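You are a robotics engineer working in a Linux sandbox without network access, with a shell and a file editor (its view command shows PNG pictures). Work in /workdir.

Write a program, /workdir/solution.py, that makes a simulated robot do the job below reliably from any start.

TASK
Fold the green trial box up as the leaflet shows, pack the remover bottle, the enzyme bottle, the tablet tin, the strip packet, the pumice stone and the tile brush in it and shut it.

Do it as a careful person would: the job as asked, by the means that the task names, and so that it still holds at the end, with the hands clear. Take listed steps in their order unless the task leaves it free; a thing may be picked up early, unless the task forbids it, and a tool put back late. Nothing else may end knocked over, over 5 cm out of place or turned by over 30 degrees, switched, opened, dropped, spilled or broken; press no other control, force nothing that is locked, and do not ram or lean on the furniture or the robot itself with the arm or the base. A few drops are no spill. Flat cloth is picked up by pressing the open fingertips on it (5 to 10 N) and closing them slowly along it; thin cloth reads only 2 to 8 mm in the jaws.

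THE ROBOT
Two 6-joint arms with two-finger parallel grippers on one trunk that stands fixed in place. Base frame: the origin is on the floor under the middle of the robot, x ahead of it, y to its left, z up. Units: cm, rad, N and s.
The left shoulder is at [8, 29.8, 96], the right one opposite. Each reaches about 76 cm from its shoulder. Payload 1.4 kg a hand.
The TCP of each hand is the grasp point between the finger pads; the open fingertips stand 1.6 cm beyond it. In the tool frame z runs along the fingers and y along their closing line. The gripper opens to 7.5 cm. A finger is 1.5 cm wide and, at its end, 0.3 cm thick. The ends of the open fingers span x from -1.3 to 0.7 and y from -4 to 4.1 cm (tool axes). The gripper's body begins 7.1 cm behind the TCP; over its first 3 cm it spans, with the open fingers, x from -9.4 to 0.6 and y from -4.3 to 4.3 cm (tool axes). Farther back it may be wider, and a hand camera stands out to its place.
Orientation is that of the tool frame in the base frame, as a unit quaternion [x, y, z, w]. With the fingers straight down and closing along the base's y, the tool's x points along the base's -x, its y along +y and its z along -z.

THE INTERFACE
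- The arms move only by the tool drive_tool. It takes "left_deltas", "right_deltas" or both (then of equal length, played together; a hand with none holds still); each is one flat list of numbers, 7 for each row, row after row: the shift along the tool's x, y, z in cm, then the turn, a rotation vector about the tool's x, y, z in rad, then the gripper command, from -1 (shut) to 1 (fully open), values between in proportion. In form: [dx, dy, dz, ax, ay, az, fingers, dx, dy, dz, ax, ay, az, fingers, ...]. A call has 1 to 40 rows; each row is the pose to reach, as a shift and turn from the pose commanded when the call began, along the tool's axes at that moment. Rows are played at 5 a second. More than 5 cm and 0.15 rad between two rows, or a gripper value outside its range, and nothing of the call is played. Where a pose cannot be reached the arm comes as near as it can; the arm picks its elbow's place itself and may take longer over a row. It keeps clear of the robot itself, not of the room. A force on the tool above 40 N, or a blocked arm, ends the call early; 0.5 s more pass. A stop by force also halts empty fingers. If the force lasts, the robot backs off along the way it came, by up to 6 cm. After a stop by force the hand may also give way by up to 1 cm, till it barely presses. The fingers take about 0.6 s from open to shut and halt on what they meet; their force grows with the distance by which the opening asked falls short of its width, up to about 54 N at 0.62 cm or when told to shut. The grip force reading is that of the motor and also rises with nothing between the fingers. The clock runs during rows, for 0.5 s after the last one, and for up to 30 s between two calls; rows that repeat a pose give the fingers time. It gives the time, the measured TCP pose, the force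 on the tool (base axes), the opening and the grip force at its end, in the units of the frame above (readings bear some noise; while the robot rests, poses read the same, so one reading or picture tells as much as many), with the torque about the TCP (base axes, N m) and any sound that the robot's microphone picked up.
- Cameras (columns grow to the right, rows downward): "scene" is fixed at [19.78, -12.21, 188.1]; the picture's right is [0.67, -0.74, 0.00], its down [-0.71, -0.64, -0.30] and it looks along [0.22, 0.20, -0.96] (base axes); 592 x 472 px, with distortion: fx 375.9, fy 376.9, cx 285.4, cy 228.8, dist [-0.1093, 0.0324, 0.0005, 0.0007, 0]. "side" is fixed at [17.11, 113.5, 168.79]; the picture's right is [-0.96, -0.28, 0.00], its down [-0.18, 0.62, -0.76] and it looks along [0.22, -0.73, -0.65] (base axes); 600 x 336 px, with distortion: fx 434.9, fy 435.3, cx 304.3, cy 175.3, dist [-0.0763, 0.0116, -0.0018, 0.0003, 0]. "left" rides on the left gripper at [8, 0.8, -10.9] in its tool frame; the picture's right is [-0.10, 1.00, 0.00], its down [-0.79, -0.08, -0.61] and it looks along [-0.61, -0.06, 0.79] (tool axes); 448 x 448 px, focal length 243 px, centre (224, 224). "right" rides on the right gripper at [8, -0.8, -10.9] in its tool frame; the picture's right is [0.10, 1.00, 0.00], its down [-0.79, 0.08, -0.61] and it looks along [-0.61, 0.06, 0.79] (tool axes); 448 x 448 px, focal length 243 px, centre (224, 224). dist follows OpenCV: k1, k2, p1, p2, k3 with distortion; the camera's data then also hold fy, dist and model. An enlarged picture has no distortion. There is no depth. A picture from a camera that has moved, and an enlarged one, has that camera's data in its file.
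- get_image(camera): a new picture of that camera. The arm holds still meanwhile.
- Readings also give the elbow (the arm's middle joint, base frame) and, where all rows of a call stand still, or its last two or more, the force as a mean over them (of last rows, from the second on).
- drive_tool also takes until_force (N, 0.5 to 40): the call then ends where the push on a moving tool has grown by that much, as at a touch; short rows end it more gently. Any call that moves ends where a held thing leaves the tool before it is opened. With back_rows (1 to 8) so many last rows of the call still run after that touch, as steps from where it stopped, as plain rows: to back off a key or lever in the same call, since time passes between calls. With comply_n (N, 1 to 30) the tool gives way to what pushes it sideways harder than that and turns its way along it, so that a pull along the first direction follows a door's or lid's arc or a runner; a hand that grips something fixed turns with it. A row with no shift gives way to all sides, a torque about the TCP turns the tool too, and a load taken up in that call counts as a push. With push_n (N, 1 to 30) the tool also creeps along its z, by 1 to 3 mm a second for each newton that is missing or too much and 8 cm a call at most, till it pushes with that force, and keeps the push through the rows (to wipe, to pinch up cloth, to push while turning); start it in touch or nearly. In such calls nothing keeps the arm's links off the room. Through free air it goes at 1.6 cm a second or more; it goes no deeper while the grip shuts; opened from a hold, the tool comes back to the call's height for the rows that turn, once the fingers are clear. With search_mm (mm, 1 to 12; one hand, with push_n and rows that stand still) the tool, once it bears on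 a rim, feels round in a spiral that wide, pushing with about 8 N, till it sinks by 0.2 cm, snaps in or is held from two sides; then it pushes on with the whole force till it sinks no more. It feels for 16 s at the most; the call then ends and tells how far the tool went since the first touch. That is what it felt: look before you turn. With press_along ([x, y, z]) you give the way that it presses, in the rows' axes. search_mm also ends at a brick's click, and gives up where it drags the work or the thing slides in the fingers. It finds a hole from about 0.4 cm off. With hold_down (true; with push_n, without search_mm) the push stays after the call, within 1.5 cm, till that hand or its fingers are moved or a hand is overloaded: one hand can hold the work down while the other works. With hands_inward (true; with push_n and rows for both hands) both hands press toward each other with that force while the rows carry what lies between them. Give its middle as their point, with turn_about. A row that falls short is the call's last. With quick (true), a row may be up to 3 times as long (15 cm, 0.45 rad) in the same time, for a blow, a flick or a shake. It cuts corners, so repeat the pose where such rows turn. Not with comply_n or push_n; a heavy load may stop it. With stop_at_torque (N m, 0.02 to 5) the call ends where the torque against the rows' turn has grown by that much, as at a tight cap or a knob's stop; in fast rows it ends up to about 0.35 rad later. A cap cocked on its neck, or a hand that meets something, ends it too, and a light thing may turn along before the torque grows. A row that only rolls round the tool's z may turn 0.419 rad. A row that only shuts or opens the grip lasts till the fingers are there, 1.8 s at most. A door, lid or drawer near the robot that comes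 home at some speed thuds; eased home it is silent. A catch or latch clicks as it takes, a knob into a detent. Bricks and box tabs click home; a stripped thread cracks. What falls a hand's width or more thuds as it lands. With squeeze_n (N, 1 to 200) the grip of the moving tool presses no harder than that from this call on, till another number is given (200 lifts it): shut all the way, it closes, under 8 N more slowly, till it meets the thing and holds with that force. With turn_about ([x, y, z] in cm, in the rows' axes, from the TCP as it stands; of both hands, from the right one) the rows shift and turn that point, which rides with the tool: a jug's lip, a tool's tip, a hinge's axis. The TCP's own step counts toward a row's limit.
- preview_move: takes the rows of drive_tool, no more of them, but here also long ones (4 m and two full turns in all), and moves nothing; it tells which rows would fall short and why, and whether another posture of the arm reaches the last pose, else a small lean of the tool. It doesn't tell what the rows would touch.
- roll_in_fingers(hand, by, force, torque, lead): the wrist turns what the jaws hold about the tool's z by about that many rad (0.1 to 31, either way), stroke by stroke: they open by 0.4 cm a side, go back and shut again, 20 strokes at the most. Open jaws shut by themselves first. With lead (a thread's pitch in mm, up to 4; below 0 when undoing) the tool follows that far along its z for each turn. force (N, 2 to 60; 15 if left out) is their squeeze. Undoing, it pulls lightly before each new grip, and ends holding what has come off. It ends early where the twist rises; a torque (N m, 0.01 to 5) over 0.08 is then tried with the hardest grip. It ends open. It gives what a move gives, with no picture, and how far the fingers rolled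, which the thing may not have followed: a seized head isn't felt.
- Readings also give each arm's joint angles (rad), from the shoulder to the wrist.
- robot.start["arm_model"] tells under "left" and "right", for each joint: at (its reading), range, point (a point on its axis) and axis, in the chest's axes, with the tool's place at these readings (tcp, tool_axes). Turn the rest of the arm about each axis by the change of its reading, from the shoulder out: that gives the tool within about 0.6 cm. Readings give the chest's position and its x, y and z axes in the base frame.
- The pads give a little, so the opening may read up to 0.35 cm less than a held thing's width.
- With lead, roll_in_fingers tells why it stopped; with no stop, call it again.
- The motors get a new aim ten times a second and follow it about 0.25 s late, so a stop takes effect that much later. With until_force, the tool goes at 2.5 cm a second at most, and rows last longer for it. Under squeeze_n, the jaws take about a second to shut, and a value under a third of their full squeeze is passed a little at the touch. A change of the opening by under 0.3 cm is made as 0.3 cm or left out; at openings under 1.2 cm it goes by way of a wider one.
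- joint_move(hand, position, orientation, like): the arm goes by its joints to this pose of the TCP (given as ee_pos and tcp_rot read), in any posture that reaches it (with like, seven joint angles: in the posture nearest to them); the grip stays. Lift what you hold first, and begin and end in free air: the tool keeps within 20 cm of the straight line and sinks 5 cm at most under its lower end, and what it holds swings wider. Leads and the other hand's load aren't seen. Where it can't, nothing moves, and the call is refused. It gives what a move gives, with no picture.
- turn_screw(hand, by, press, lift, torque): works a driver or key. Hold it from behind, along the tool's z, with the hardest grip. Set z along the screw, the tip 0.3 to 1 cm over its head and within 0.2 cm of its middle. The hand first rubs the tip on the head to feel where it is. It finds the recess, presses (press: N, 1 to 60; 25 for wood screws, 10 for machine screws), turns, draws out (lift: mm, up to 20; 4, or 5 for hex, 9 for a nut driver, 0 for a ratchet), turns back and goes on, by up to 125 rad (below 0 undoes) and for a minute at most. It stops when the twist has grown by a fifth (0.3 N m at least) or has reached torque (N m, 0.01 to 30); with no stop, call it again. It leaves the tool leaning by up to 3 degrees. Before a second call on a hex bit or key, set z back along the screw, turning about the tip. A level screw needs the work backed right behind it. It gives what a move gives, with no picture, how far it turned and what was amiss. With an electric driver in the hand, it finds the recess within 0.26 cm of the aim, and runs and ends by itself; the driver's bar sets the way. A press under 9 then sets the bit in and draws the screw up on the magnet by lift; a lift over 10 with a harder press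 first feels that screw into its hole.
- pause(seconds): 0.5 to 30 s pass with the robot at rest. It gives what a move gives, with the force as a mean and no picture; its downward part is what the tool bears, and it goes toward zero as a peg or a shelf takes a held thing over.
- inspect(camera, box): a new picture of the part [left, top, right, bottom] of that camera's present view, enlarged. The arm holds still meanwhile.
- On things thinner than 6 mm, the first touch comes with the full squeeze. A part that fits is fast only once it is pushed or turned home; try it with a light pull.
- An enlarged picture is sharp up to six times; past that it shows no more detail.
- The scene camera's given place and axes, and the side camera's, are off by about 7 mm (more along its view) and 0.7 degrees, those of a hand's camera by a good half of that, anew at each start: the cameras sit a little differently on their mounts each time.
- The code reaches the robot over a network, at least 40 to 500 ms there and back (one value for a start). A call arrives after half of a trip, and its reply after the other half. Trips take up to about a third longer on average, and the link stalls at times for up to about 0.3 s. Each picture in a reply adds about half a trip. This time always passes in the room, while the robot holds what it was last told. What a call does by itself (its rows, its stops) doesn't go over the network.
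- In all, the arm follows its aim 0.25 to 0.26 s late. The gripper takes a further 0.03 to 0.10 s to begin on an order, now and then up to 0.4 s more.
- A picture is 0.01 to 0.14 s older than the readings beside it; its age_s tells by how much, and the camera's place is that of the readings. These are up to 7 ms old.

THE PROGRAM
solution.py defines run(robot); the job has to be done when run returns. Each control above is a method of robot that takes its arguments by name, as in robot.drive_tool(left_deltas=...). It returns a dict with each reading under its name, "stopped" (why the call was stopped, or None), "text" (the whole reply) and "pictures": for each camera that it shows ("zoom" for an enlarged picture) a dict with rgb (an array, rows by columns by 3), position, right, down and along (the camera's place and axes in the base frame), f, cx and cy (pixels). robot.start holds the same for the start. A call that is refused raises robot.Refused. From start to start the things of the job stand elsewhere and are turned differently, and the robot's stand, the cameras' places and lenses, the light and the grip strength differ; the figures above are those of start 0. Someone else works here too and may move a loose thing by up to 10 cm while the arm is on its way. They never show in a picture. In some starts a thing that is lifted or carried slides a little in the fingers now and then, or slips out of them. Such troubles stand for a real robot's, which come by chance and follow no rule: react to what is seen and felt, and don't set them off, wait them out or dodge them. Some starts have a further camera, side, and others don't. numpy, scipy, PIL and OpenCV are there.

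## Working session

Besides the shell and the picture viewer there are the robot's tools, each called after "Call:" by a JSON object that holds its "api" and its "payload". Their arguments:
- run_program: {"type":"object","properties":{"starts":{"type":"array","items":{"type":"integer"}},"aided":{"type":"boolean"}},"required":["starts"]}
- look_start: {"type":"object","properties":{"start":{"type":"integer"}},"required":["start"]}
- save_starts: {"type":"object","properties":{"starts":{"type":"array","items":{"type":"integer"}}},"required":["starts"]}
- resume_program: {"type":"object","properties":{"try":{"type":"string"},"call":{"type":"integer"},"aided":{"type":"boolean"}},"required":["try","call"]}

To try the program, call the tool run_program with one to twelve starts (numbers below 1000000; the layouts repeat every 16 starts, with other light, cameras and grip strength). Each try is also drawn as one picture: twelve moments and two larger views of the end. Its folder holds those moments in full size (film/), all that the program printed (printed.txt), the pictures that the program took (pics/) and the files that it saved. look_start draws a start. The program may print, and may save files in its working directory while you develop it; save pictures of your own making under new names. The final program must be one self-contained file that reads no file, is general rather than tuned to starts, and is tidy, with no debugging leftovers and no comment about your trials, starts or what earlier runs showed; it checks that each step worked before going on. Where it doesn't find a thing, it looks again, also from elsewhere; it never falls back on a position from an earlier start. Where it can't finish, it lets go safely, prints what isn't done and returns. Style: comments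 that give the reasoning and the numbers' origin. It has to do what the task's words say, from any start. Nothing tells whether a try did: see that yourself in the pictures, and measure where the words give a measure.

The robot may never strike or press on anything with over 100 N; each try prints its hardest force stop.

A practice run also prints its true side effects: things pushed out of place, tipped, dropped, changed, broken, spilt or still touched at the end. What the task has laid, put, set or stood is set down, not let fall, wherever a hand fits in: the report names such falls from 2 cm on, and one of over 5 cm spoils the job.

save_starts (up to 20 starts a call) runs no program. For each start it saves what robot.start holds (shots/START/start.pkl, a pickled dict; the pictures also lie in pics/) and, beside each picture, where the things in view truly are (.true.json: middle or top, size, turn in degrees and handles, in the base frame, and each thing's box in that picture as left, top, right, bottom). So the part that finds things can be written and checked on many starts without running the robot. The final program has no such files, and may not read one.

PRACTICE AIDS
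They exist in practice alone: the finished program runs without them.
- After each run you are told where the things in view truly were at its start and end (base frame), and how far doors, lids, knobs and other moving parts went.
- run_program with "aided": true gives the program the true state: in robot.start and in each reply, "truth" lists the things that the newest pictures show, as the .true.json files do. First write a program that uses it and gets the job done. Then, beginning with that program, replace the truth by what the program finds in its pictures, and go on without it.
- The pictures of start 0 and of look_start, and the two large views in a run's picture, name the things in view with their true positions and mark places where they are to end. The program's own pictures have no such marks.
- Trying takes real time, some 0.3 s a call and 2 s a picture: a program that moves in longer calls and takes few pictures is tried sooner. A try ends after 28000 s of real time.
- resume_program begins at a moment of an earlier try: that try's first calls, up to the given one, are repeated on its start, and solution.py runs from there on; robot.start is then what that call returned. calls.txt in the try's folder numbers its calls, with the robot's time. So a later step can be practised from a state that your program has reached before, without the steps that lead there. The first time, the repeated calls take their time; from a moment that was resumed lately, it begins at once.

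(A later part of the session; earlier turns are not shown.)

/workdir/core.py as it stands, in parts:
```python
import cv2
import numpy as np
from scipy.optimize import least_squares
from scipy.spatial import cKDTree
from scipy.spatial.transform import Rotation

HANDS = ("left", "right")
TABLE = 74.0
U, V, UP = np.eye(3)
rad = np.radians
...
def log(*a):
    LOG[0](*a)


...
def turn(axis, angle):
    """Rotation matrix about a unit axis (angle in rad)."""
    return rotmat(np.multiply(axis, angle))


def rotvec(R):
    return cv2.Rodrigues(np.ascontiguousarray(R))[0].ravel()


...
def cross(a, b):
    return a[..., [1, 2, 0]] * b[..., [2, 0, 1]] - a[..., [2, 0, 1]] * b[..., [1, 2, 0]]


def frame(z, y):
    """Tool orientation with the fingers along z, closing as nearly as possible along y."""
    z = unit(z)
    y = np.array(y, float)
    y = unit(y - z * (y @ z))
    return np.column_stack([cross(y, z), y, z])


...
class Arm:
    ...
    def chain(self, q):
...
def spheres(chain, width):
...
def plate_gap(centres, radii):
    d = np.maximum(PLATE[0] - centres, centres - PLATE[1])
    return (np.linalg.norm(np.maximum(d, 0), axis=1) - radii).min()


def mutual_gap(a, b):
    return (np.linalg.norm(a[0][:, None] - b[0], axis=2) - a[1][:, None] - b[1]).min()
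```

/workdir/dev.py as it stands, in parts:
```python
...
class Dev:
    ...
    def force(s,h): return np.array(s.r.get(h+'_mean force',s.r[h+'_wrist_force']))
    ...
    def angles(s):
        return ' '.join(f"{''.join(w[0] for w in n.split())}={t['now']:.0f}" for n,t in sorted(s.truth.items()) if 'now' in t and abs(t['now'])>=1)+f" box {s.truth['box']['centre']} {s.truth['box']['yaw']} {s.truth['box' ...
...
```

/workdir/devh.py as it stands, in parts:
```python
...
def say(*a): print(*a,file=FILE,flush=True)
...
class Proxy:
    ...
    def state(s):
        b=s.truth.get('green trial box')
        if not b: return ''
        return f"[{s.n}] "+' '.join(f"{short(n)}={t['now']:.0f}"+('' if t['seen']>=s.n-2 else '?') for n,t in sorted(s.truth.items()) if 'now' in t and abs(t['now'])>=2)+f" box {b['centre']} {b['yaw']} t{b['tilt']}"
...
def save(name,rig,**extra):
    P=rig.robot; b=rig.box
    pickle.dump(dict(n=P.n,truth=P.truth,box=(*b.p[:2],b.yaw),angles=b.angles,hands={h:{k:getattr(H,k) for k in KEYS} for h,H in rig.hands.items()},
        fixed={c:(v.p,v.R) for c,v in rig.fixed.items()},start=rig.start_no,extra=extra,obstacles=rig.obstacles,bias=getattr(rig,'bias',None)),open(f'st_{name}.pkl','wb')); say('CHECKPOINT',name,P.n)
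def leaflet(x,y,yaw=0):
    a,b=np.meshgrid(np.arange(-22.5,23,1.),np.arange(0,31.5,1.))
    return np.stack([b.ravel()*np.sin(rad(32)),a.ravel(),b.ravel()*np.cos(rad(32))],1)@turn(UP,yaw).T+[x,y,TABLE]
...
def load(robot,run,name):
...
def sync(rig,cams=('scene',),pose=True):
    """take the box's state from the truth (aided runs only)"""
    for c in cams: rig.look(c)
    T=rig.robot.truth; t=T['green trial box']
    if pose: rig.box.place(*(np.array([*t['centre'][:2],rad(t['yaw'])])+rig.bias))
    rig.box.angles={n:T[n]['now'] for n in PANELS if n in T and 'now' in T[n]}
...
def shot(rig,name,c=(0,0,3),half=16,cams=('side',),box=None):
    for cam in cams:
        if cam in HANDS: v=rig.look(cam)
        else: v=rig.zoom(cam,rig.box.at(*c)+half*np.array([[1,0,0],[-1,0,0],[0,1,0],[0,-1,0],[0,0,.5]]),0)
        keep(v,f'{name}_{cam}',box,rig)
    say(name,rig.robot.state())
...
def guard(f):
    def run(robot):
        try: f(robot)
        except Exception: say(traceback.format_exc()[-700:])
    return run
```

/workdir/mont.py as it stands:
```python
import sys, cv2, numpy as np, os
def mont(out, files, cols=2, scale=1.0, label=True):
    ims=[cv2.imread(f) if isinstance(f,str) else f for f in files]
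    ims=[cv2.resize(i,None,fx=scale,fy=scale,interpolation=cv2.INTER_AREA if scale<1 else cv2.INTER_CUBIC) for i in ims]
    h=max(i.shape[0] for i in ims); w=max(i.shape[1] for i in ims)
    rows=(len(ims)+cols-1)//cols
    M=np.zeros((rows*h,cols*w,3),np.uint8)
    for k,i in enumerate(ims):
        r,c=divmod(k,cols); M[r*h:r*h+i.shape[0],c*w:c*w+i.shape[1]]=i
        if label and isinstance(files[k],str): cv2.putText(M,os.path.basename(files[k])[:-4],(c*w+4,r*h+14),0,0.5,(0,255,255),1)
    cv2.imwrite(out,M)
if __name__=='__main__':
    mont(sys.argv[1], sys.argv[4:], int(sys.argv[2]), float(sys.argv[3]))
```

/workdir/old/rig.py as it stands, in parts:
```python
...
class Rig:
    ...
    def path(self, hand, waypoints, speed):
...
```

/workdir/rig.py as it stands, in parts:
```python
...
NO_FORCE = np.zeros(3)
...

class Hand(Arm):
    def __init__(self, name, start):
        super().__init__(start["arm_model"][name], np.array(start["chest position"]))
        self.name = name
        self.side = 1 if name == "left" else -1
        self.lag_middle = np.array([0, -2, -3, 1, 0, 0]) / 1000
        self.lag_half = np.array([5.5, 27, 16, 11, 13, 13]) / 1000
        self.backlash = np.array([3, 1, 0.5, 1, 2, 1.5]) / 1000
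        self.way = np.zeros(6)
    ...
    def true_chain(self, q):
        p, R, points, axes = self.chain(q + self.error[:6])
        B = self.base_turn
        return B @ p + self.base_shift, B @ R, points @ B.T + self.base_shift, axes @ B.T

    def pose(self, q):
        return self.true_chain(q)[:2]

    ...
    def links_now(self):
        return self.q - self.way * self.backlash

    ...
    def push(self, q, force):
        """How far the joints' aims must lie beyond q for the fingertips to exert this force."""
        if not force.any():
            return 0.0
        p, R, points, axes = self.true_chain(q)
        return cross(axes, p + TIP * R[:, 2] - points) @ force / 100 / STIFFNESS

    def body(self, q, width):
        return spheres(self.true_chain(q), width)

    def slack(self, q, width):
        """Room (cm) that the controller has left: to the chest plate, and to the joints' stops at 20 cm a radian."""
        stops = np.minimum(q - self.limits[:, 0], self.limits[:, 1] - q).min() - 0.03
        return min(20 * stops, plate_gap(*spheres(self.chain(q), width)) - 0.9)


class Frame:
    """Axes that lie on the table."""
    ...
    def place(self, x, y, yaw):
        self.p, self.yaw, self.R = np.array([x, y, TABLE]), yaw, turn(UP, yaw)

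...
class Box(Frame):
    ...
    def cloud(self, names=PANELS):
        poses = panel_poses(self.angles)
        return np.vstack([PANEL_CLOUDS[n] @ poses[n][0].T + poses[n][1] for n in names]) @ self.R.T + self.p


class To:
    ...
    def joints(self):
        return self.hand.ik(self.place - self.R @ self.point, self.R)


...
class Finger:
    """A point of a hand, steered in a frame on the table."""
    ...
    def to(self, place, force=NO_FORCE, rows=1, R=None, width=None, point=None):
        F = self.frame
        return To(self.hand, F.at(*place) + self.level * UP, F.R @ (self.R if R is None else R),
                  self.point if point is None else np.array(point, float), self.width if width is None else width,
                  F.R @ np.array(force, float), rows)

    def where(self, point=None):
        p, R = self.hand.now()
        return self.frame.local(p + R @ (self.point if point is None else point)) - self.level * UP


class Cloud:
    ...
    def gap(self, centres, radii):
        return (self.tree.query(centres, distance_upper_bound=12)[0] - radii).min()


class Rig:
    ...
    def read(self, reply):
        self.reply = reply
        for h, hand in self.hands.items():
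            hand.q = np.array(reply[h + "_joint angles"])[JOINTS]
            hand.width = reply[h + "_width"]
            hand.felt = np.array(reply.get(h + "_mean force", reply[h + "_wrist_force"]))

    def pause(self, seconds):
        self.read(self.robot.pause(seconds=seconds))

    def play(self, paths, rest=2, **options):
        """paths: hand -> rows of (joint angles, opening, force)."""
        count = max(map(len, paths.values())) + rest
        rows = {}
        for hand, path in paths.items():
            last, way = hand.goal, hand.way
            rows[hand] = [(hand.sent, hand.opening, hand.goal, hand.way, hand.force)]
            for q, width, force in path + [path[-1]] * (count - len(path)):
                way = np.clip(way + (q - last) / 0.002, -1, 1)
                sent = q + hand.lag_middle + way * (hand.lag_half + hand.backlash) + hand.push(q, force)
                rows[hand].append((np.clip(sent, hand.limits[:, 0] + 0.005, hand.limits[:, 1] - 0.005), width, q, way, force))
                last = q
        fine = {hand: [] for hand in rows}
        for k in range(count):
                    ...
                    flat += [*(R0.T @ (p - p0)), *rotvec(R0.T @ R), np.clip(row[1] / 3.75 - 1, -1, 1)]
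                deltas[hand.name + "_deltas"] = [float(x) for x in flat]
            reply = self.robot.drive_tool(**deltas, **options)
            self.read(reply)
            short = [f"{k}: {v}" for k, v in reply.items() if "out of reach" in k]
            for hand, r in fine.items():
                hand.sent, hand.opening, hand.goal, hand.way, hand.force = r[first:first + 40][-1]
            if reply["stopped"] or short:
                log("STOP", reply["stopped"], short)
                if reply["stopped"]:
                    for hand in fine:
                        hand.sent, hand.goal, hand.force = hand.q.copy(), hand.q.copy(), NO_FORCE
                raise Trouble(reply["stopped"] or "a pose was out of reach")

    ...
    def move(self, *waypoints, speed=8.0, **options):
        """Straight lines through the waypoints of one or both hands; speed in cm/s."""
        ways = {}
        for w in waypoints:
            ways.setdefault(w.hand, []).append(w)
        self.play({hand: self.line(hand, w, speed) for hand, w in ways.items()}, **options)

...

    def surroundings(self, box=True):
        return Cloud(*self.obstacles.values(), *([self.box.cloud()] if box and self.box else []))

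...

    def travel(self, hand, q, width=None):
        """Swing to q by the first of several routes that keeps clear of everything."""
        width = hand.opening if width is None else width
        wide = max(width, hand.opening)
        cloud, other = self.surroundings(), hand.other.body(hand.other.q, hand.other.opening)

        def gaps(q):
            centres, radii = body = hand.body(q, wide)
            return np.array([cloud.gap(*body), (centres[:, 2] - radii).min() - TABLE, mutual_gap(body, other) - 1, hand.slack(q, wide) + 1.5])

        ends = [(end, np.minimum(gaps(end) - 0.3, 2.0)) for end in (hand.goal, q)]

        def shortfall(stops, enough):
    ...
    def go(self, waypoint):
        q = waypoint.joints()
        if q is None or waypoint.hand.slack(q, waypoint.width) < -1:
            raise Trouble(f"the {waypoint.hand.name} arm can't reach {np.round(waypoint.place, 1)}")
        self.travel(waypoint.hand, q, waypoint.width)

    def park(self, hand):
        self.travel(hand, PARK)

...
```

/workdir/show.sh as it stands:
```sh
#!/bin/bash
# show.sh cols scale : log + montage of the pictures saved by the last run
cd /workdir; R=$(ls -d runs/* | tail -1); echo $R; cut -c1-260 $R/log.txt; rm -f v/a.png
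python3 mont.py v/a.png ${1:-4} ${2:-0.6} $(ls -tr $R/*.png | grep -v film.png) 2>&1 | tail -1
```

```bash
cd /workdir && python3 - <<'E'
s=open('rig.py').read()
i,j=s.index("    def surroundings"),s.index("    def travel")
s=s[:i]+'''    def surroundings(self):
        return Cloud(*self.obstacles.values(), *([self.box.cloud()] if self.box else []))

'''+s[j:]
s+='''

class Site:
    """What a step's hands have to keep clear of: the walls may be touched by the fingers only."""

    def __init__(self, obstacles, walls=(), others=()):
        self.obstacles, self.walls, self.others = Cloud(*obstacles), Cloud(*walls), list(others)

    def margin(self, waypoints, enough=-99):
        """The least room (cm) that these waypoints leave to stops, plate, table, obstacles and the other arm."""
        least, bodies = 9.0, []
        for w in waypoints:
            q = w.joints()
            if q is None:
                return -99.0, []
            least = min(least, w.hand.slack(q, w.width))
            if w.force.any() and least > enough:
                least = min(least, w.hand.slack(q + w.hand.push(q, w.force), w.width))
            if least > enough:
                centres, radii = body = w.hand.body(q, w.width)
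                bodies.append(body)
                least = min(least, self.obstacles.gap(*body) - 0.5, self.walls.gap(centres[8:], radii[8:]),
                            (centres[8:, 2] - radii[8:]).min() - TABLE - 0.3, *(mutual_gap(body, o) - 1.2 for o in self.others))
            if least <= enough:
                break
        return least, bodies

    def choose(self, options):
        """options: (cost, result, waypoints). Room up to 1.5 cm is worth 4 units of cost a centimetre."""
        best = Choice(None, -999, -99, [])
        for cost, result, waypoints in sorted(options, key=lambda o: o[0]):
            if 6 - cost <= best.score:
                break
            margin, bodies = self.margin(waypoints() if callable(waypoints) else waypoints, (best.score + cost) / 4)
            if 4 * min(margin, 1.5) - cost > best.score:
                best = Choice(result, 4 * min(margin, 1.5) - cost, margin, bodies)
        return best


Choice = namedtuple("Choice", "result score margin bodies")
'''
s=s.replace("last, way = hand.goal, hand.way","last, way = hand.links_now(), hand.way")
open('rig.py','w').write(s)
s=open('core.py').read()
s=s.replace("import cv2\n","from collections import namedtuple\nfrom itertools import product\n\nimport cv2\n",1)
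open('core.py','w').write(s)
E
cat > fold.py <<'E'
from calib import *

SIDES = {1: "far", -1: "near"}


def leaning(azimuth, tilt, spin):
    """Tool orientation with the hand leaning tilt degrees toward azimuth; spin 0 puts the camera on that side too."""
    return turn(UP, rad(azimuth)) @ turn(V, rad(tilt)) @ turn(UP, rad(spin)) @ frame(-UP, -V)


def ramp(out, lean, slant, flip):
    """Tool orientation with one pad facing the box as a ramp; slant leans the hand along the edge, camera first."""
    tilt = turn(np.cross(UP, out), rad(lean))
    return frame(tilt @ turn(out, -flip * rad(slant)) @ -UP, tilt @ out * flip)


def on_arc(hinge, out, angle, radius):
    return hinge + radius * (np.cos(rad(angle)) * out + np.sin(rad(angle)) * UP)


def tangent(out, angle):
    return np.cos(rad(angle)) * UP - np.sin(rad(angle)) * out


def raised(box, *stages):
    """Points of the panels that stand off the table, now and at these further stages of folding."""
    points = np.vstack([Box(*box.p[:2], box.yaw, {**box.angles, **stage}).cloud() for stage in ({}, *stages)])
    return points[points[:, 2] > TABLE + 0.7]


def plan_holder(rig, hand, box, spots, force, walls, others):
    """spots: (cost, u, v)."""
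    def options():
        for azimuth, tilt, spin in product(range(0, 360, 30), (12, 25, 38, 50), range(-135, 136, 45)):
            finger = Finger(hand, box, leaning(azimuth, tilt, spin))
            for cost, u, v in spots:
                yield cost + (tilt / 30) ** 2 + abs(spin) / 200, (finger, np.array([u, v, 0.0]), force), \
                    lambda f=finger, u=u, v=v: [f.to((u, v, 0.3), force), f.to((u, v, 5))]
    return Site([*rig.obstacles.values(), walls], (), others).choose(options())


def hold(rig, finger, spot, force):
    rig.go(finger.to(spot + 5 * UP))
    rig.move(finger.to(spot + UP), finger.to(spot, rows=4), finger.to(spot, force * UP, 3), finger.to(spot, force, 2))


def let_go(rig, finger, height=5):
    u, v, z = finger.where()
    rig.move(finger.to((u, v, z), rows=3), finger.to((u, v, z + height)))


def touch_down(rig, finger, place):
    rig.go(finger.to(place + 4 * UP))
    rig.move(finger.to(place + UP), finger.to(place - 0.2 * UP, rows=4), finger.to(place - 0.2 * UP, -3 * UP, 2))
    finger.level += finger.where()[2]


def pry(rig, finger, edge, out, push, rise):
    touch_down(rig, finger, edge + out)
    rig.move(finger.to(edge, -3 * UP, 5), finger.to(edge, -push * out - 3 * UP, 3), finger.to(edge, -push * out, 2))
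    log("  pushing", finger.where() - edge, "level", finger.level)
    rig.move(finger.to(edge + rise * UP, -push * out, 12))
    log("  lifted", finger.where() - edge)
    low = edge + 0.4 * rise * UP
    rig.move(finger.to(low, -0.6 * push * out, 4), finger.to(low, rows=3), finger.to(low + 1.2 * out), finger.to(edge + 1.2 * out, -2 * UP, 5))


def side_arc(finger, hinge, out):
    way = [finger.to(hinge + 4.95 * out, -2 * UP, 4), finger.to(hinge + 4.95 * out, -6 * out - 2 * UP, 2)]
    for angle, radius, lift in ((6, 4.9, 2), (12, 4.85, 2), (22, 4.7, 1.5), (35, 4.35, 1), (50, 4.0, 0.5), (68, 3.8, 0)):
        way.append(finger.to(on_arc(hinge, out, angle, radius), -5.5 * out + lift * UP, 2))
    return way + [finger.to(on_arc(hinge, out, a, 4.0) + 0.25 * UP, 4.5 * tangent(out, a)) for a in range(85, 140, 9)]


def plan_side(rig, box, s):
    out, name = s * U, SIDES[s]
    walls = raised(box, {name: 60}, {name: 100}, {name: 135})
    site, plans = Site(rig.obstacles.values(), [raised(box)]), []
    for hand, v in product(rig.hands.values(), (7, 3)):
        def options():
            for slant, flip, lean in product((0, 15, 30, 42), (1, -1), (18, 13)):
                finger, hinge = Finger(hand, box, ramp(out, lean, slant, flip), 7.5), 10.15 * out + hand.side * v * V
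                toward = finger.R[1, 2] * hand.side
                yield abs(slant - 30) / 30 + (18 - lean) / 3 + 2 * max(toward, -0.5) + 1, (finger, hinge), \
                    [finger.to(hinge + 6.4 * out), finger.to(hinge + 5.15 * out, -12 * out), *side_arc(finger, hinge, out)[7::3]]
        worker = site.choose(options())
        if worker.margin > -1.5:
            spots = [(abs(w - v) / 5 + abs(u + 3) / 10, s * u, hand.side * w) for u in (-5, -2) for w in (3, 0, -3, -6)]
            holder = plan_holder(rig, hand.other, box, spots, 7 * out - 25 * UP, walls, worker.bodies)
            plans.append((worker.score + holder.score, worker, holder))
    return max(plans, key=lambda p: p[0], default=(-999, None, None))


def fold_side(rig, s):
    _, worker, holder = plan_side(rig, rig.box, s)
    (finger, hinge), out = worker.result, s * U
    log("side", s, finger.hand.name, hinge, finger.R[:, 2], round(worker.margin, 1), "holder", holder.result[1], holder.result[0].R[:, 2], round(holder.margin, 1))
    hold(rig, *holder.result)
    pry(rig, finger, hinge + 5.15 * out, out, 12, 2.8)
    rig.move(*side_arc(finger, hinge, out))
    log("  over", finger.where() - hinge)
    rig.pause(8)
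    rig.move(*[finger.to(on_arc(hinge, out, a, 4.2) + 0.25 * UP) for a in range(125, 60, -14)], finger.to(hinge + 3 * out + 8 * UP))
    rig.box.angles[SIDES[s]] = 80
    let_go(rig, holder.result[0])
E
cat > /tmp/t.py <<'E'
import sys,time; sys.path.insert(0,'/workdir')
from devh import *
from fold import *
rig=load(None,'009_start10','cal')
for s,box in ((1,rig.box),(-1,rig.box),(-1,Box(39,-3,0,{'far':80})),(-1,Box(42,-3,0,{'far':80}))):
    t=time.time(); sc,w,h=plan_side(rig,box,s)
    if w: print(s,round(sc,1),w.result[0].hand.name,w.result[1],w.result[0].R[:,2],w.result[0].R[:,0],round(w.margin,1),'holder',h.result[1],h.result[0].R[:,2],h.result[0].R[:,0],round(h.margin,1),round(time.time()-t,1))
    else: print(s,None)
E
cd /tmp && python3 t.py
```

```text
1 5.4 right [10.15 -7.    0.  ] [-0.19  0.5  -0.84] [-0.11 -0.87 -0.49] 1.1 holder [-5.  6.  0.] [ 0.21 -0.   -0.98] [-0.69 -0.71 -0.15] 1.9 4.9
-1 None
-1 -1.7 left [-10.15   3.     0.  ] [ 0.17 -0.67 -0.72] [ 0.15  0.74 -0.65] -0.7 holder [ 5. -6.  0.] [ 0.21 -0.   -0.98] [-0.98  0.   -0.21] 1.4 4.3
-1 9.0 right [-10.15  -7.    -0.  ] [ 0.27  0.5  -0.82] [ 0.15 -0.87 -0.48] 1.5 holder [2. 6. 0.] [ 0.21 -0.   -0.98] [-0.98  0.   -0.21] 1.5 4.7
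```

```bash
cd /workdir && cat >> devh.py <<'E'
def explain(rig,ways,walls=(),others=()):
    for w in ways:
        q=w.joints()
        if q is None: print('  no ik'); continue
        H=w.hand; c,r=b=H.body(q,w.width); qs=q+H.push(q,w.force)
        print('  q',q,'plate %.1f %.1f'%(plate_gap(*spheres(H.chain(q),w.width)),plate_gap(*spheres(H.chain(qs),w.width))),'cmd slack %.1f'%H.slack(qs,w.width),'table %.1f'%((c[8:,2]-r[8:]).min()-TABLE),
          {k[:4]:round(Cloud(o).gap(*b),1) for k,o in rig.obstacles.items() if Cloud(o).gap(*b)<3},'walls %.1f'%Cloud(*walls).gap(c[8:],r[8:]),[round(mutual_gap(b,o),1) for o in others][:4])
E
cat > /tmp/t.py <<'E'
import sys,time; sys.path.insert(0,'/workdir')
from devh import *
from fold import *
rig=load(None,'009_start10','cal')
for s,box,flip in ((1,rig.box,-1),(-1,Box(39,-3,0,{'far':80}),1),(-1,Box(39,3,0,{'far':80}),1),(-1,Box(39,3,.3,{'far':80}),1)):
    out=s*U; finger,hinge=Finger(rig.right,box,ramp(out,18,30,flip),7.5),10.15*out-7*V
    print(finger.R[:,2]); explain(rig,[finger.to(hinge + 6.4 * out), finger.to(hinge + 5.15 * out, -12 * out), *side_arc(finger, hinge, out)[7::3]])
E
cd /tmp && python3 t.py
```

```text
[-0.27  0.5  -0.82]
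  q [ 0.3   1.09  1.04  1.1   0.98 -1.17] plate 21.9 21.9 cmd slack 8.2 table 4.4 {'leaf': np.float64(1.0)} walls inf []
  q [ 0.31  1.03  1.15  1.04  0.98 -1.16] plate 22.7 18.4 cmd slack 4.0 table 4.4 {'leaf': np.float64(2.0)} walls inf []
  q [ 0.34  0.82  1.39  0.98  0.98 -1.12] plate 22.0 18.9 cmd slack 8.1 table 8.0 {} walls inf []
  q [ 0.36  0.73  1.53  0.92  0.97 -1.1 ] plate 19.8 17.3 cmd slack 9.9 table 8.6 {} walls inf []
  q [ 0.38  0.69  1.64  0.84  0.97 -1.08] plate 18.0 16.1 cmd slack 12.0 table 7.7 {} walls inf []
[ 0.27  0.5  -0.82]
  q [ 0.84  0.15  2.8  -0.42  1.43 -0.78] plate -0.7 -0.7 cmd slack -1.6 table 4.4 {} walls inf []
  q [ 0.8   0.17  2.76 -0.4   1.4  -0.82] plate 0.6 6.5 cmd slack 5.6 table 4.4 {} walls inf []
  q [ 0.68  0.08  2.61 -0.13  1.35 -0.92] plate 5.3 8.2 cmd slack 7.3 table 8.0 {} walls inf []
  q [ 0.63  0.12  2.52 -0.07  1.32 -0.97] plate 7.7 9.7 cmd slack 8.8 table 8.6 {} walls inf []
  q [ 0.59  0.2   2.48 -0.1   1.3  -1.  ] plate 8.9 9.9 cmd slack 9.0 table 7.7 {} walls inf []
[ 0.27  0.5  -0.82]
  q [ 1.    0.27  2.61 -0.37  1.52 -0.65] plate -0.7 -0.7 cmd slack -1.6 table 4.4 {} walls inf []
  q [ 0.96  0.29  2.58 -0.35  1.49 -0.68] plate 0.5 6.0 cmd slack 5.1 table 4.4 {} walls inf []
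  q [ 0.85  0.22  2.45 -0.13  1.43 -0.77] plate 5.2 7.9 cmd slack 7.0 table 8.0 {} walls inf []
  q [ 0.79  0.24  2.37 -0.08  1.4  -0.82] plate 7.6 9.5 cmd slack 8.6 table 8.6 {} walls inf []
  q [ 0.75  0.31  2.33 -0.09  1.38 -0.86] plate 8.9 9.7 cmd slack 8.8 table 7.7 {} walls inf []
[ 0.27  0.5  -0.82]
  q [ 0.74  0.25  2.62 -0.25  1.22 -1.14] plate 1.1 1.1 cmd slack 0.2 table 4.4 {} walls inf []
  q [ 0.72  0.28  2.57 -0.23  1.21 -1.16] plate 2.3 8.8 cmd slack 7.9 table 4.4 {} walls inf []
  q [ 0.67  0.24  2.39  0.01  1.19 -1.21] plate 6.7 9.6 cmd slack 8.7 table 8.0 {} walls inf []
  q [ 0.64  0.29  2.28  0.08  1.17 -1.23] plate 8.9 11.0 cmd slack 10.1 table 8.6 {} walls inf []
  q [ 0.62  0.36  2.22  0.08  1.17 -1.25] plate 10.2 11.2 cmd slack 10.3 table 7.7 {} walls inf []
```

```bash
cd /workdir && cat >> fold.py <<'E'


def plan_carry(rig, s, target):
    box = rig.box

    def options():
        for hand, v, slant, flip in product(rig.hands.values(), (-4, 0, 4), (0, 20), (1, -1)):
            R, grip = ramp(s * U, 0, slant, flip), np.array([10.15 * s, v, 3.4])
            here, there = Finger(hand, box, R, 4.0, (0, 0, 0)), Finger(hand, target, R, 4.0, (0, 0, 0))
            yield abs(v) / 10 + slant / 50, (here, there, grip), [here.to(grip + 0.5 * s * U), here.to(grip + 5 * UP), there.to(grip), there.to(grip + 5 * UP)]
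    return Site(rig.obstacles.values()).choose(options())


def carry_box(rig, s, target):
    choice = plan_carry(rig, s, target)
    here, there, grip = choice.result
    log("carry", here.hand.name, grip, round(choice.margin, 1))
    lean = 0.6 * s * U
    rig.go(here.to(grip + lean + 5 * UP))
    rig.move(here.to(grip + lean), here.to(grip, width=0, rows=5))
    log("  gripped", here.hand.width)
    rig.move(there.to(grip + 0.2 * UP, width=0), there.to(grip, width=0), speed=5)
    rig.box.place(*target.p[:2], target.yaw)
    rig.move(there.to(grip + lean, rows=4), there.to(grip + lean + 5 * UP))
E
cat > solution.py <<'E'
import sys; sys.path.insert(0,'/workdir')
from devh import *
from fold import *
@guard
def run(robot):
    rig=load(robot,'009_start10','cal')
    fold_side(rig,1); sync(rig); say(rig.robot.state())
    rig.park(rig.left)
    carry_box(rig,1,Frame(40.3,-1,0.15)); sync(rig); shot(rig,'moved'); say(rig.box.p,rig.box.yaw)
    save('moved',rig)
    rig.park(rig.right); rig.park(rig.left)
    fold_side(rig,-1); sync(rig); shot(rig,'near',cams=('side','scene'))
    save('sides',rig)
E
```

```text
(no output)
```

Call:
{"api": "resume_program", "payload": {"try": "009_start10", "call": 56, "aided": true}}

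```text
start 10: the program ran to its end; ended at 133 s after 2 calls; force stops 0; side effects: trial box is still touched; picture: runs/024_start10/film.png
truly, at the start (base frame, cm): green trial box middle [35.3, -3.2, 74.1], turned -3.0 degrees; remover bottle middle [20.6, -25.1, 75.1], turned 98.0 degrees; green trial box inside top [35.3, -3.0, 74.3], turned -3.0 degrees; enzyme bottle middle [29.5, -32.4, 75.1], turned 48.0 degrees; tablet tin middle [58.4, -28.1, 75.1], turned 80.0 degrees; strip packet middle [35.9, 50.6, 75.0], turned 174.0 degrees; pumice stone middle [30.2, 43.3, 75.1], turned 57.0 degrees; tile brush middle [49.2, 33.8, 75.1], turned 117.0 degrees; green trial box front wall middle [34.6, -15.0, 74.1], turned to -0.0 degrees (shut 90.0, open 0.0); green trial box wall top middle [34.4, -18.0, 74.1], turned to -0.0 degrees (shut 90.0, open 0.0); green trial box left front ear middle [21.8, -14.1, 74.1], turned to -0.0 degrees (shut 90.0, open 0.0); green trial box inner wall middle [34.3, -20.9, 74.1], turned to -0.0 degrees (shut 90.0, open 0.0); green trial box left side middle [22.5, -2.4, 74.1], turned to 0.0 degrees (shut 90.0, open 0.0); green trial box right front ear middle [47.4, -15.6, 74.1], turned to -0.0 degrees (shut 90.0, open 0.0); green trial box right side middle [48.1, -3.9, 74.1], turned to 0.0 degrees (shut 90.0, open 0.0); green trial box back wall middle [36.0, 8.6, 74.1], turned to -0.0 degrees (shut 90.0, open 0.0)
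truly, at the end (base frame, cm): green trial box middle [35.3, -3.2, 74.1], turned -3.0 degrees; remover bottle middle [20.6, -25.1, 75.1], turned 98.0 degrees; green trial box inside top [35.3, -3.0, 74.3], turned -3.0 degrees; enzyme bottle middle [29.5, -32.4, 75.1], turned 48.0 degrees; tablet tin middle [58.4, -28.1, 75.1], turned 80.0 degrees; strip packet middle [35.9, 50.6, 75.0], turned 174.0 degrees; pumice stone middle [30.2, 43.3, 75.1], turned 57.0 degrees; tile brush middle [49.2, 33.8, 75.1], turned 117.0 degrees; green trial box back wall middle [36.0, 8.6, 74.1], turned to 0.1 degrees (shut 90.0, open 0.0); green trial box left side middle [22.5, -2.4, 74.1], turned to 0.1 degrees (shut 90.0, open 0.0); green trial box lid middle [36.6, 19.9, 74.2], turned to -0.1 degrees (shut 90.0, open 0.0); green trial box left lid wing middle [24.9, 21.0, 74.2], turned to 0.0 degrees (shut 90.0, open 0.0); green trial box right back ear middle [48.7, 7.8, 74.1], turned to 0.0 degrees (shut 90.0, open 0.0); green trial box right side middle [48.1, -3.9, 74.2], turned to 0.0 degrees (shut 90.0, open 0.0); green trial box front wall middle [34.6, -15.0, 74.2], turned to -0.0 degrees (shut 90.0, open 0.0); green trial box left front ear middle [21.8, -14.1, 74.2], turned to -0.0 degrees (shut 90.0, open 0.0)
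truly, parts that move: green trial box front wall turns from 90 (shut) to 0 (open) degrees: -0 at the start, -0 to -0 on the way, -0 at the end; green trial box wall top turns from 90 (shut) to 0 (open) degrees: -0 at the start, -0 to -0 on the way, -0 at the end; green trial box left front ear turns from 90 (shut) to 0 (open) degrees: -0 at the start, -0 to -0 on the way, -0 at the end; green trial box inner wall turns from 90 (shut) to 0 (open) degrees: -0 at the start, -0 to -0 on the way, -0 at the end; green trial box left side turns from 90 (shut) to 0 (open) degrees: 0 at the start, 0 to 0.1 on the way, 0.1 at the end; green trial box right front ear turns from 90 (shut) to 0 (open) degrees: -0 at the start, -0 to -0 on the way, -0 at the end; green trial box right side turns from 90 (shut) to 0 (open) degrees: 0 at the start, 0 to 0 on the way, 0 at the end; green trial box back wall turns from 90 (shut) to 0 (open) degrees: -0 at the start, -0 to 0.1 on the way, 0.1 at the end
```

```bash
cd /workdir && ./show.sh 3 0.6
```

```text
runs/024_start10
side 1 right [10.15 -7.    0.  ] [-0.19  0.5  -0.84] 1.1 holder [-5.  6.  0.] [ 0.21 -0.   -0.98] 1.9
   travel left [0.78 0.4  2.06 0.49 1.69 1.47] vias 0 short 0.0
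STOP None ["left hand out of reach, approached as far as the arm can: row 10 (row 10: the arm would meet the robot's body; short by 2.7 cm and 0.087 rad)"]
rig, *holder.result)
    ~~~~^^^^^^^^^^^^^^^^^^^^^
  File "/workdir/fold.py", line 44, in hold
    rig.move(finger.to(spot + UP), finger.to(spot, rows=4), finger.to(spot, force * UP, 3), finger.to(spot, force, 2))
    ~~~~~~~~^^^^^^^^^^^^^^^^^^^^^^^^^^^^^^^^^^^^^^^^^^^^^^^^^^^^^^^^^^^^^^^^^^^^^^^^^^^^^^^^^^^^^^^^^^^^^^^^^^^^^^^^^^
  File "/workdir/rig.py", line 237, in move
    self.play({hand: self.line(hand, w, speed) for hand, w in ways.items()}, **options)
    ~~~~~~~~~^^^^^^^^^^^^^^^^^^^^^^^^^^^^^^^^^^^^^^^^^^^^^^^^^^^^^^^^^^^^^^^^^^^^^^^^^^
  File "/workdir/rig.py", line 215, in play
    raise Trouble(reply["stopped"] or "a pose was out of reach")
core.Trouble: a pose was out of reach

ValueError: max() iterable argument is empty
```

```bash
cd /workdir && sed -i 's/finger.to(spot, force \* UP, 3), finger.to(spot, force, 2))/finger.to(spot, -3 * UP), finger.to(spot, force, 4))/' fold.py && sed -i 's/say(traceback.format_exc()\[-700:\])/say("EXC",[f"{f.name}:{f.lineno}" for f in traceback.extract_tb(sys.exc_info()[2])][1:],repr(sys.exc_info()[1]))/' devh.py && sed -i 's/^python3 mont.py.*/F=$(ls -tr $R\/*.png | grep -v film.png); [ -n "$F" ] \&\& python3 mont.py v\/a.png ${1:-4} ${2:-0.6} $F; true/' show.sh
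```

```text
(no output)
```

Call:
{"api": "resume_program", "payload": {"try": "009_start10", "call": 56, "aided": true}}

```text
start 10: the program ran to its end; ended at 184 s after 14 calls; force stops 0; side effects: none; picture: runs/025_start10/film.png
truly, at the start (base frame, cm): green trial box middle [35.3, -3.2, 74.1], turned -3.0 degrees; remover bottle middle [20.6, -25.1, 75.1], turned 98.0 degrees; green trial box inside top [35.3, -3.0, 74.3], turned -3.0 degrees; enzyme bottle middle [29.5, -32.4, 75.1], turned 48.0 degrees; tablet tin middle [58.4, -28.1, 75.1], turned 80.0 degrees; strip packet middle [35.9, 50.6, 75.0], turned 174.0 degrees; pumice stone middle [30.2, 43.3, 75.1], turned 57.0 degrees; tile brush middle [49.2, 33.8, 75.1], turned 117.0 degrees; green trial box front wall middle [34.6, -15.0, 74.1], turned to -0.0 degrees (shut 90.0, open 0.0); green trial box wall top middle [34.4, -18.0, 74.1], turned to -0.0 degrees (shut 90.0, open 0.0); green trial box left front ear middle [21.8, -14.1, 74.1], turned to -0.0 degrees (shut 90.0, open 0.0); green trial box inner wall middle [34.3, -20.9, 74.1], turned to -0.0 degrees (shut 90.0, open 0.0); green trial box left side middle [22.5, -2.4, 74.1], turned to 0.0 degrees (shut 90.0, open 0.0); green trial box right front ear middle [47.4, -15.6, 74.1], turned to -0.0 degrees (shut 90.0, open 0.0); green trial box right side middle [48.1, -3.9, 74.1], turned to 0.0 degrees (shut 90.0, open 0.0); green trial box back wall middle [36.0, 8.6, 74.1], turned to -0.0 degrees (shut 90.0, open 0.0)
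truly, at the end (base frame, cm): green trial box middle [35.0, -3.5, 74.1], turned -5.0 degrees; remover bottle middle [20.6, -25.1, 75.1], turned 98.0 degrees; green trial box inside top [35.0, -3.3, 74.3], turned -5.0 degrees; enzyme bottle middle [29.5, -32.4, 75.1], turned 48.0 degrees; tablet tin middle [58.4, -28.1, 75.1], turned 80.0 degrees; strip packet middle [35.9, 50.6, 75.0], turned 174.0 degrees; pumice stone middle [30.2, 43.3, 75.1], turned 57.0 degrees; tile brush middle [49.2, 33.8, 75.1], turned 117.0 degrees; green trial box right side middle [45.6, -4.5, 76.8], turned to 79.6 degrees (shut 90.0, open 0.0); green trial box right front ear middle [44.5, -16.2, 76.7], turned to -1.4 degrees (shut 90.0, open 0.0); green trial box right back ear middle [46.7, 7.2, 76.7], turned to -1.4 degrees (shut 90.0, open 0.0); green trial box front wall middle [33.9, -15.3, 74.2], turned to 0.0 degrees (shut 90.0, open 0.0); leaflet middle [62.3, 3.6, 87.3], turned -89.0 degrees; green trial box wall top middle [33.6, -18.2, 74.2], turned to -0.0 degrees (shut 90.0, open 0.0); green trial box back wall middle [36.1, 8.3, 74.2], turned to 0.1 degrees (shut 90.0, open 0.0); green trial box inner wall middle [33.3, -21.2, 74.2], turned to -0.0 degrees (shut 90.0, open 0.0)
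truly, parts that move: green trial box front wall turns from 90 (shut) to 0 (open) degrees: -0 at the start, -0 to -0 on the way, 0 at the end; green trial box wall top turns from 90 (shut) to 0 (open) degrees: -0 at the start, -0 to -0 on the way, -0 at the end; green trial box left front ear turns from 90 (shut) to 0 (open) degrees: -0 at the start, -0 to -0 on the way, -0 at the end; green trial box inner wall turns from 90 (shut) to 0 (open) degrees: -0 at the start, -0 to -0 on the way, -0 at the end; green trial box left side turns from 90 (shut) to 0 (open) degrees: 0 at the start, 0 to 0.2 on the way, 0.2 at the end; green trial box right front ear turns from 90 (shut) to 0 (open) degrees: -0 at the start, -1.4 to -0 on the way, -1.4 at the end; green trial box right side turns from 90 (shut) to 0 (open) degrees: 0 at the start, 0 to 135 on the way, 79.6 at the end; green trial box back wall turns from 90 (shut) to 0 (open) degrees: -0 at the start, -0 to 0.2 on the way, 0.1 at the end
```

```bash
cd /workdir && ./show.sh 3 0.6
```

```text
runs/025_start10
side 1 right [10.15 -7.    0.  ] [-0.19  0.5  -0.84] 1.1 holder [-5.  6.  0.] [ 0.21 -0.   -0.98] 1.9
   travel left [0.78 0.4  2.06 0.49 1.69 1.47] vias 0 short 0.0
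   travel right [ 0.32  0.91  1.2   1.02  1.01 -1.15] vias 0 short 0.0
  pushing [-0.11  0.03  0.02] level -0.4224141819746876
  lifted [-0.89 -0.76  1.84]
  over [-3.36  0.15  3.31]
[68] far=80 box [35.0, -3.5, 74.1] -5.0 t0
   travel left [-0.8   0.1   1.6   1.3   1.57  0.  ] vias 0 short 0.0
carry left [10.15  0.    3.4 ] 2.0
   travel left [ 0.7   1.    0.92  0.97  1.27 -0.96] vias 0 short 0.0
STOP None ['left hand out of reach, approached as far as the arm can: row 27 (row 27: the arm would meet the other arm; short by 0.4 cm and 0.017 rad)']
EXC ['run:9', 'carry_box:124', 'go:304', 'travel:298', 'swing:249', 'play:215'] Trouble('a pose was out of reach')
```

```bash
cd /workdir && python3 - <<'E'
s=open('rig.py').read()
s=s.replace('''    def body(self, q, width):
        return spheres(self.true_chain(q), width)

    def slack(self, q, width):
        """Room (cm) that the controller has left: to the chest plate, and to the joints' stops at 20 cm a radian."""
        stops = np.minimum(q - self.limits[:, 0], self.limits[:, 1] - q).min() - 0.03
        return min(20 * stops, plate_gap(*spheres(self.chain(q), width)) - 0.9)
''','''    def body(self, q, width, force=NO_FORCE):
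        """The arm's spheres where they truly are, and where the controller takes its aim to be."""
        aim = q + self.push(q, force)
        (centres, radii), (aimed, _) = spheres(self.true_chain(q), width), spheres(self.chain(aim), width)
        stops = min(np.minimum(a - self.limits[:, 0], self.limits[:, 1] - a).min() for a in (q, aim)) - 0.03
        return Body(centres, aimed, radii, min(20 * stops, plate_gap(aimed, radii) - 0.9, plate_gap(centres, radii) + 0.3))

    def body_now(self):
        return self.body(self.goal, self.opening, self.force)
''')
s=s.replace('''class Hand(Arm):''','''Body = namedtuple("Body", "centres aimed radii slack")
Choice = namedtuple("Choice", "result score margin bodies")


def mutual_gap(a, b):
    return (np.minimum(cdist(a.centres, b.centres), cdist(a.aimed, b.aimed)) - a.radii[:, None] - b.radii).min()


class Hand(Arm):''')
s=s.replace('''


Choice = namedtuple("Choice", "result score margin bodies")
''','\n') if s.count('Choice = ')>1 and False else s[:s.rindex('\n\nChoice = ')]
s=s.replace("hand.other.body(hand.other.q, hand.other.opening)","hand.other.body_now()")
s=s.replace('''            centres, radii = body = hand.body(q, wide)
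            return np.array([cloud.gap(*body), (centres[:, 2] - radii).min() - TABLE, mutual_gap(body, other) - 1, hand.slack(q, wide) + 1.5])''','''            centres, _, radii, slack = body = hand.body(q, wide)
            return np.array([cloud.gap(centres, radii), (centres[:, 2] - radii).min() - TABLE, mutual_gap(body, other) - 1, slack + 1.5])''')
s=s.replace("waypoint.hand.slack(q, waypoint.width) < -1","waypoint.hand.body(q, waypoint.width).slack < -1")
i,j=s.index("            least = min(least, w.hand.slack(q, w.width))"),s.index("            if least <= enough:")
s=s[:i]+'''            centres, _, radii, slack = body = w.hand.body(q, w.width, w.force)
            bodies.append(body)
            least = min(least, slack, (centres[8:, 2] - radii[8:]).min() - TABLE - 0.3)
            if least > enough:
                least = min(least, self.obstacles.gap(centres, radii) - 0.5, self.walls.gap(centres[8:], radii[8:]),
                            *(mutual_gap(body, o) - 1.2 for o in self.others))
'''+s[j:]
s=s.replace('''log("STOP", reply["stopped"], short)''','''log("STOP", reply["stopped"], short, [(round(mutual_gap(h.body_now(), h.other.body_now()), 1), round(h.body_now().slack, 1)) for h in fine])''')
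open('rig.py','w').write(s)
s=open('core.py').read()
s=s[:s.index('\n\ndef mutual_gap')].replace("from scipy.spatial import cKDTree\n","from scipy.spatial import cKDTree\nfrom scipy.spatial.distance import cdist\n")
open('core.py','w').write(s)
s=open('devh.py').read()
s=s[:s.index('def explain')]+'''def explain(rig,ways,walls=(),others=()):
    for w in ways:
        q=w.joints()
        if q is None: print('  no ik'); continue
        H=w.hand; c,a,r,sl=b=H.body(q,w.width,w.force)
        print('  q',q,'plate %.1f %.1f'%(plate_gap(c,r),plate_gap(a,r)),'slack %.1f'%sl,'table %.1f'%((c[8:,2]-r[8:]).min()-TABLE),
          ' '.join('%s %.1f'%(k[:4],Cloud(o).gap(c,r)) for k,o in rig.obstacles.items() if Cloud(o).gap(c,r)<3),'walls %.1f'%Cloud(*walls).gap(c[8:],r[8:]),'other %.1f'%min([mutual_gap(b,o) for o in others]+[99]))
'''
s=s.replace("def leaflet(x,y,yaw=0):","def leaflet(x,y,yaw=0.017):")
open('devh.py','w').write(s)
E
cat > solution.py <<'E'
import sys; sys.path.insert(0,'/workdir')
from devh import *
from fold import *
@guard
def run(robot):
    rig=load(robot,'009_start10','cal'); rig.obstacles['leaflet']=leaflet(54.1,3.6)
    fold_side(rig,1); sync(rig); say(rig.robot.state())
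    rig.park(rig.right)
    carry_box(rig,1,Frame(40.3,-1,0.15)); sync(rig); shot(rig,'moved'); say(rig.box.p,rig.box.yaw)
    rig.park(rig.left)
    save('moved',rig)
    fold_side(rig,-1); sync(rig); shot(rig,'near',cams=('side','scene'))
    save('sides',rig)
E
cat > /tmp/t.py <<'E'
import sys,time; sys.path.insert(0,'/workdir')
from devh import *
from fold import *
rig=load(None,'009_start10','cal'); rig.obstacles['leaflet']=leaflet(54.1,3.6)
for s,box in ((1,rig.box),(-1,Box(40.3,-1,0.15,{'far':80}))):
    t=time.time(); sc,w,h=plan_side(rig,box,s)
    if w: print(s,round(sc,1),w.result[0].hand.name,w.result[1],w.result[0].R[:,2],w.result[0].R[:,0],round(w.margin,1),'holder',h.result[1],h.result[0].R[:,2],h.result[0].R[:,0],round(h.margin,1),round(time.time()-t,1))
E
cd /tmp && python3 t.py
```

```text
1 4.7 right [10.15 -7.    0.  ] [-0.19  0.5  -0.84] [-0.11 -0.87 -0.49] 1.0 holder [-2.  6.  0.] [ 0.1  -0.18 -0.98] [-0.27 -0.95  0.15] 1.8 9.3
-1 7.1 right [-10.15  -7.    -0.  ] [ 0.17  0.67 -0.72] [ 0.15 -0.74 -0.65] 1.5 holder [2. 6. 0.] [ 0.21 -0.   -0.98] [-0.98  0.   -0.21] 2.4 5.9
```

Call:
{"api": "resume_program", "payload": {"try": "009_start10", "call": 56, "aided": true}}

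```text
start 10: the program ran to its end; ended at 235 s after 26 calls; force stops 0; side effects: trial box is still touched; picture: runs/026_start10/film.png
truly, at the start (base frame, cm): green trial box middle [35.3, -3.2, 74.1], turned -3.0 degrees; remover bottle middle [20.6, -25.1, 75.1], turned 98.0 degrees; green trial box inside top [35.3, -3.0, 74.3], turned -3.0 degrees; enzyme bottle middle [29.5, -32.4, 75.1], turned 48.0 degrees; tablet tin middle [58.4, -28.1, 75.1], turned 80.0 degrees; strip packet middle [35.9, 50.6, 75.0], turned 174.0 degrees; pumice stone middle [30.2, 43.3, 75.1], turned 57.0 degrees; tile brush middle [49.2, 33.8, 75.1], turned 117.0 degrees; green trial box front wall middle [34.6, -15.0, 74.1], turned to -0.0 degrees (shut 90.0, open 0.0); green trial box wall top middle [34.4, -18.0, 74.1], turned to -0.0 degrees (shut 90.0, open 0.0); green trial box left front ear middle [21.8, -14.1, 74.1], turned to -0.0 degrees (shut 90.0, open 0.0); green trial box inner wall middle [34.3, -20.9, 74.1], turned to -0.0 degrees (shut 90.0, open 0.0); green trial box left side middle [22.5, -2.4, 74.1], turned to 0.0 degrees (shut 90.0, open 0.0); green trial box right front ear middle [47.4, -15.6, 74.1], turned to -0.0 degrees (shut 90.0, open 0.0); green trial box right side middle [48.1, -3.9, 74.1], turned to 0.0 degrees (shut 90.0, open 0.0); green trial box back wall middle [36.0, 8.6, 74.1], turned to -0.0 degrees (shut 90.0, open 0.0)
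truly, at the end (base frame, cm): green trial box middle [39.3, -1.1, 74.1], turned 8.0 degrees; remover bottle middle [20.6, -25.1, 75.1], turned 98.0 degrees; green trial box inside top [39.3, -0.9, 74.3], turned 8.0 degrees; enzyme bottle middle [29.5, -32.4, 75.1], turned 48.0 degrees; tablet tin middle [58.4, -28.1, 75.1], turned 80.0 degrees; strip packet middle [35.9, 50.6, 75.0], turned 174.0 degrees; pumice stone middle [30.2, 43.3, 75.1], turned 57.0 degrees; tile brush middle [49.2, 33.8, 75.1], turned 117.0 degrees; green trial box back wall middle [37.7, 10.6, 74.2], turned to 0.1 degrees (shut 90.0, open 0.0); green trial box left front ear middle [28.2, -14.4, 74.6], turned to 0.1 degrees (shut 90.0, open 0.0); green trial box left side middle [26.6, -2.8, 74.6], turned to 9.3 degrees (shut 90.0, open 0.0); green trial box right back ear middle [48.3, 12.0, 76.7], turned to -1.1 degrees (shut 90.0, open 0.0); green trial box right side middle [49.8, 0.3, 76.8], turned to 80.1 degrees (shut 90.0, open 0.0); green trial box front wall middle [40.9, -12.8, 74.2], turned to 0.1 degrees (shut 90.0, open 0.0); green trial box wall top middle [41.3, -15.8, 74.2], turned to 0.0 degrees (shut 90.0, open 0.0); green trial box left back ear middle [25.1, 8.9, 74.6], turned to 0.2 degrees (shut 90.0, open 0.0)
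truly, parts that move: green trial box front wall turns from 90 (shut) to 0 (open) degrees: -0 at the start, -0 to 0.1 on the way, 0.1 at the end; green trial box wall top turns from 90 (shut) to 0 (open) degrees: -0 at the start, -0 to -0 on the way, 0 at the end; green trial box left front ear turns from 90 (shut) to 0 (open) degrees: -0 at the start, -0 to 0.1 on the way, 0.1 at the end; green trial box inner wall turns from 90 (shut) to 0 (open) degrees: -0 at the start, -0 to -0 on the way, 0 at the end; green trial box left side turns from 90 (shut) to 0 (open) degrees: 0 at the start, 0 to 9.3 on the way, 9.3 at the end; green trial box right front ear turns from 90 (shut) to 0 (open) degrees: -0 at the start, -2.7 to -0 on the way, -1.1 at the end; green trial box right side turns from 90 (shut) to 0 (open) degrees: 0 at the start, 0 to 135.8 on the way, 80.1 at the end; green trial box back wall turns from 90 (shut) to 0 (open) degrees: -0 at the start, -0.3 to 0.2 on the way, 0.1 at the end
```

```bash
cd /workdir && ./show.sh 3 0.6
```

```text
runs/026_start10
side 1 right [10.15 -7.    0.  ] [-0.19  0.5  -0.84] 1.0 holder [-2.  6.  0.] [ 0.1  -0.18 -0.98] 1.8
   travel left [0.66 0.42 2.09 0.4  1.46 1.89] vias 0 short 0.0
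   travel right [ 0.32  0.91  1.2   1.02  1.01 -1.15] vias 0 short 0.0
  pushing [-0.12  0.02 -0.04] level -0.46868927709859065
  lifted [-0.59  0.02  2.37]
  over [-3.03 -0.15  3.38]
[68] far=80 box [35.3, -3.2, 74.1] -4.0 t0
   travel right [-0.8   0.1   1.6   1.3   1.57  0.  ] vias 0 short 0.0
carry left [10.15  0.    3.4 ] 1.7
   travel left [ 0.69  1.    0.93  0.96  1.27 -0.95] vias 2 short 0.0
  gripped 0.19
moved [75] far=80 box [39.2, -1.1, 74.2] 7.0 t0
[39.77 -0.82 74.  ] 0.11594933417490663
   travel left [-0.8   0.1   1.6   1.3   1.57  0.  ] vias 0 short 0.0
CHECKPOINT moved 76
side -1 right [-10.15  -7.    -0.  ] [ 0.17  0.67 -0.72] 0.9 holder [2. 6. 0.] [ 0.21 -0.   -0.98] 2.3
   travel left [0.62 0.69 1.57 0.68 1.69 0.7 ] vias 0 short 0.0
   travel right [ 0.58  0.05  2.7  -0.17  1.01 -1.05] vias 0 short 0.0
  pushing [ 0.3  -0.43  0.04] level -0.3585074853313728
STOP stopped in row 14 (right hand): the arm was blocked (hand on something outside); the commanded pose is now the measured one [] [(np.float64(5.6), np.float64(4.7))]
EXC ['run:12', 'fold_side:99', 'pry:62', 'move:247', 'play:225'] Trouble('stopped in row 14 (right hand): the arm was blocked (hand on something outside); the commanded pose is now the measured one')
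```

```bash
cd /workdir && tail -5 runs/026_start10/calls.txt | cut -c1-300; cat > /tmp/t.py <<'E'
import sys,time; sys.path.insert(0,'/workdir')
from devh import *
from fold import *
rig=load(None,'026_start10','moved'); H=rig.right
for s,box,lean,slant,flip in ((1,Box(35.8,-3,-.058),13,30,-1),(1,Box(35.8,-3,-.058),18,30,-1),(-1,rig.box,13,42,1),(-1,rig.box,13,30,1),(-1,rig.box,18,30,1)):
    out=s*U; f=Finger(H,box,ramp(out,lean,slant,flip),7.5); e=15.3*out-7*V
    for z in (0,2.8):
        w=f.to(e+z*UP,-12*out); q=w.joints(); d=H.push(q,w.force); p,R=H.pose(q); p2,R2=H.pose(q+d)
        print(s,lean,slant,z,'q',q,'dq',d,'dp',p2-p,round(np.linalg.norm(p2-p),1),'rot',round(np.linalg.norm(rotvec(R.T@R2)),2))
E
cd /tmp; python3 t.py; cd /workdir; python3 mont.py v/a.png 2 1 $(ls runs/026_start10/film/* | tail -2)
```

```text
78 218.1 s drive_tool
79 225.5 s drive_tool
80 228.1 s drive_tool
81 231.1 s drive_tool
82 234.9 s drive_tool
1 13 30 0 q [ 0.32  0.93  1.33  0.86  1.01 -1.14] dq [ 0.03  0.03  0.05  0.28 -0.08  0.05] dp [-9.14 -0.43  0.31] 9.2 rot 0.39
1 13 30 2.8 q [ 0.32  0.89  1.3   0.94  1.01 -1.14] dq [ 0.03  0.02  0.05  0.28 -0.08  0.05] dp [-8.85 -0.33  0.42] 8.9 rot 0.38
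1 18 30 0 q [ 0.31  1.03  1.16  1.03  0.98 -1.16] dq [ 0.03  0.03  0.05  0.27 -0.07  0.05] dp [-8.57 -0.3   0.84] 8.6 rot 0.38
1 18 30 2.8 q [ 0.31  0.98  1.13  1.11  0.98 -1.16] dq [ 0.03  0.02  0.04  0.27 -0.07  0.05] dp [-8.29 -0.2   0.97] 8.4 rot 0.37
-1 13 42 0 q [ 0.56  0.29  2.69 -0.39  1.01 -1.07] dq [-0.03 -0.03 -0.06 -0.24  0.12 -0.05] dp [8.75 1.73 5.38] 10.4 rot 0.38
-1 13 42 2.8 q [ 0.56  0.14  2.67 -0.23  1.01 -1.07] dq [-0.03 -0.02 -0.06 -0.24  0.12 -0.05] dp [8.45 1.55 5.38] 10.1 rot 0.38
-1 13 30 0 q [ 0.7   0.25  2.61 -0.21  1.25 -0.98] dq [-0.03 -0.03 -0.06 -0.24  0.13 -0.05] dp [8.32 2.58 5.35] 10.2 rot 0.37
-1 13 30 2.8 q [ 0.7   0.13  2.58 -0.06  1.25 -0.98] dq [-0.03 -0.02 -0.05 -0.24  0.13 -0.05] dp [8.06 2.37 5.31] 9.9 rot 0.36
-1 18 30 0 q [ 0.74  0.22  2.68 -0.33  1.31 -0.97] dq [-0.03 -0.02 -0.06 -0.23  0.13 -0.05] dp [7.71 2.41 5.54] 9.8 rot 0.35
-1 18 30 2.8 q [ 0.73  0.08  2.65 -0.16  1.31 -0.97] dq [-0.03 -0.02 -0.05 -0.23  0.13 -0.05] dp [7.46 2.19 5.53] 9.5 rot 0.35
```

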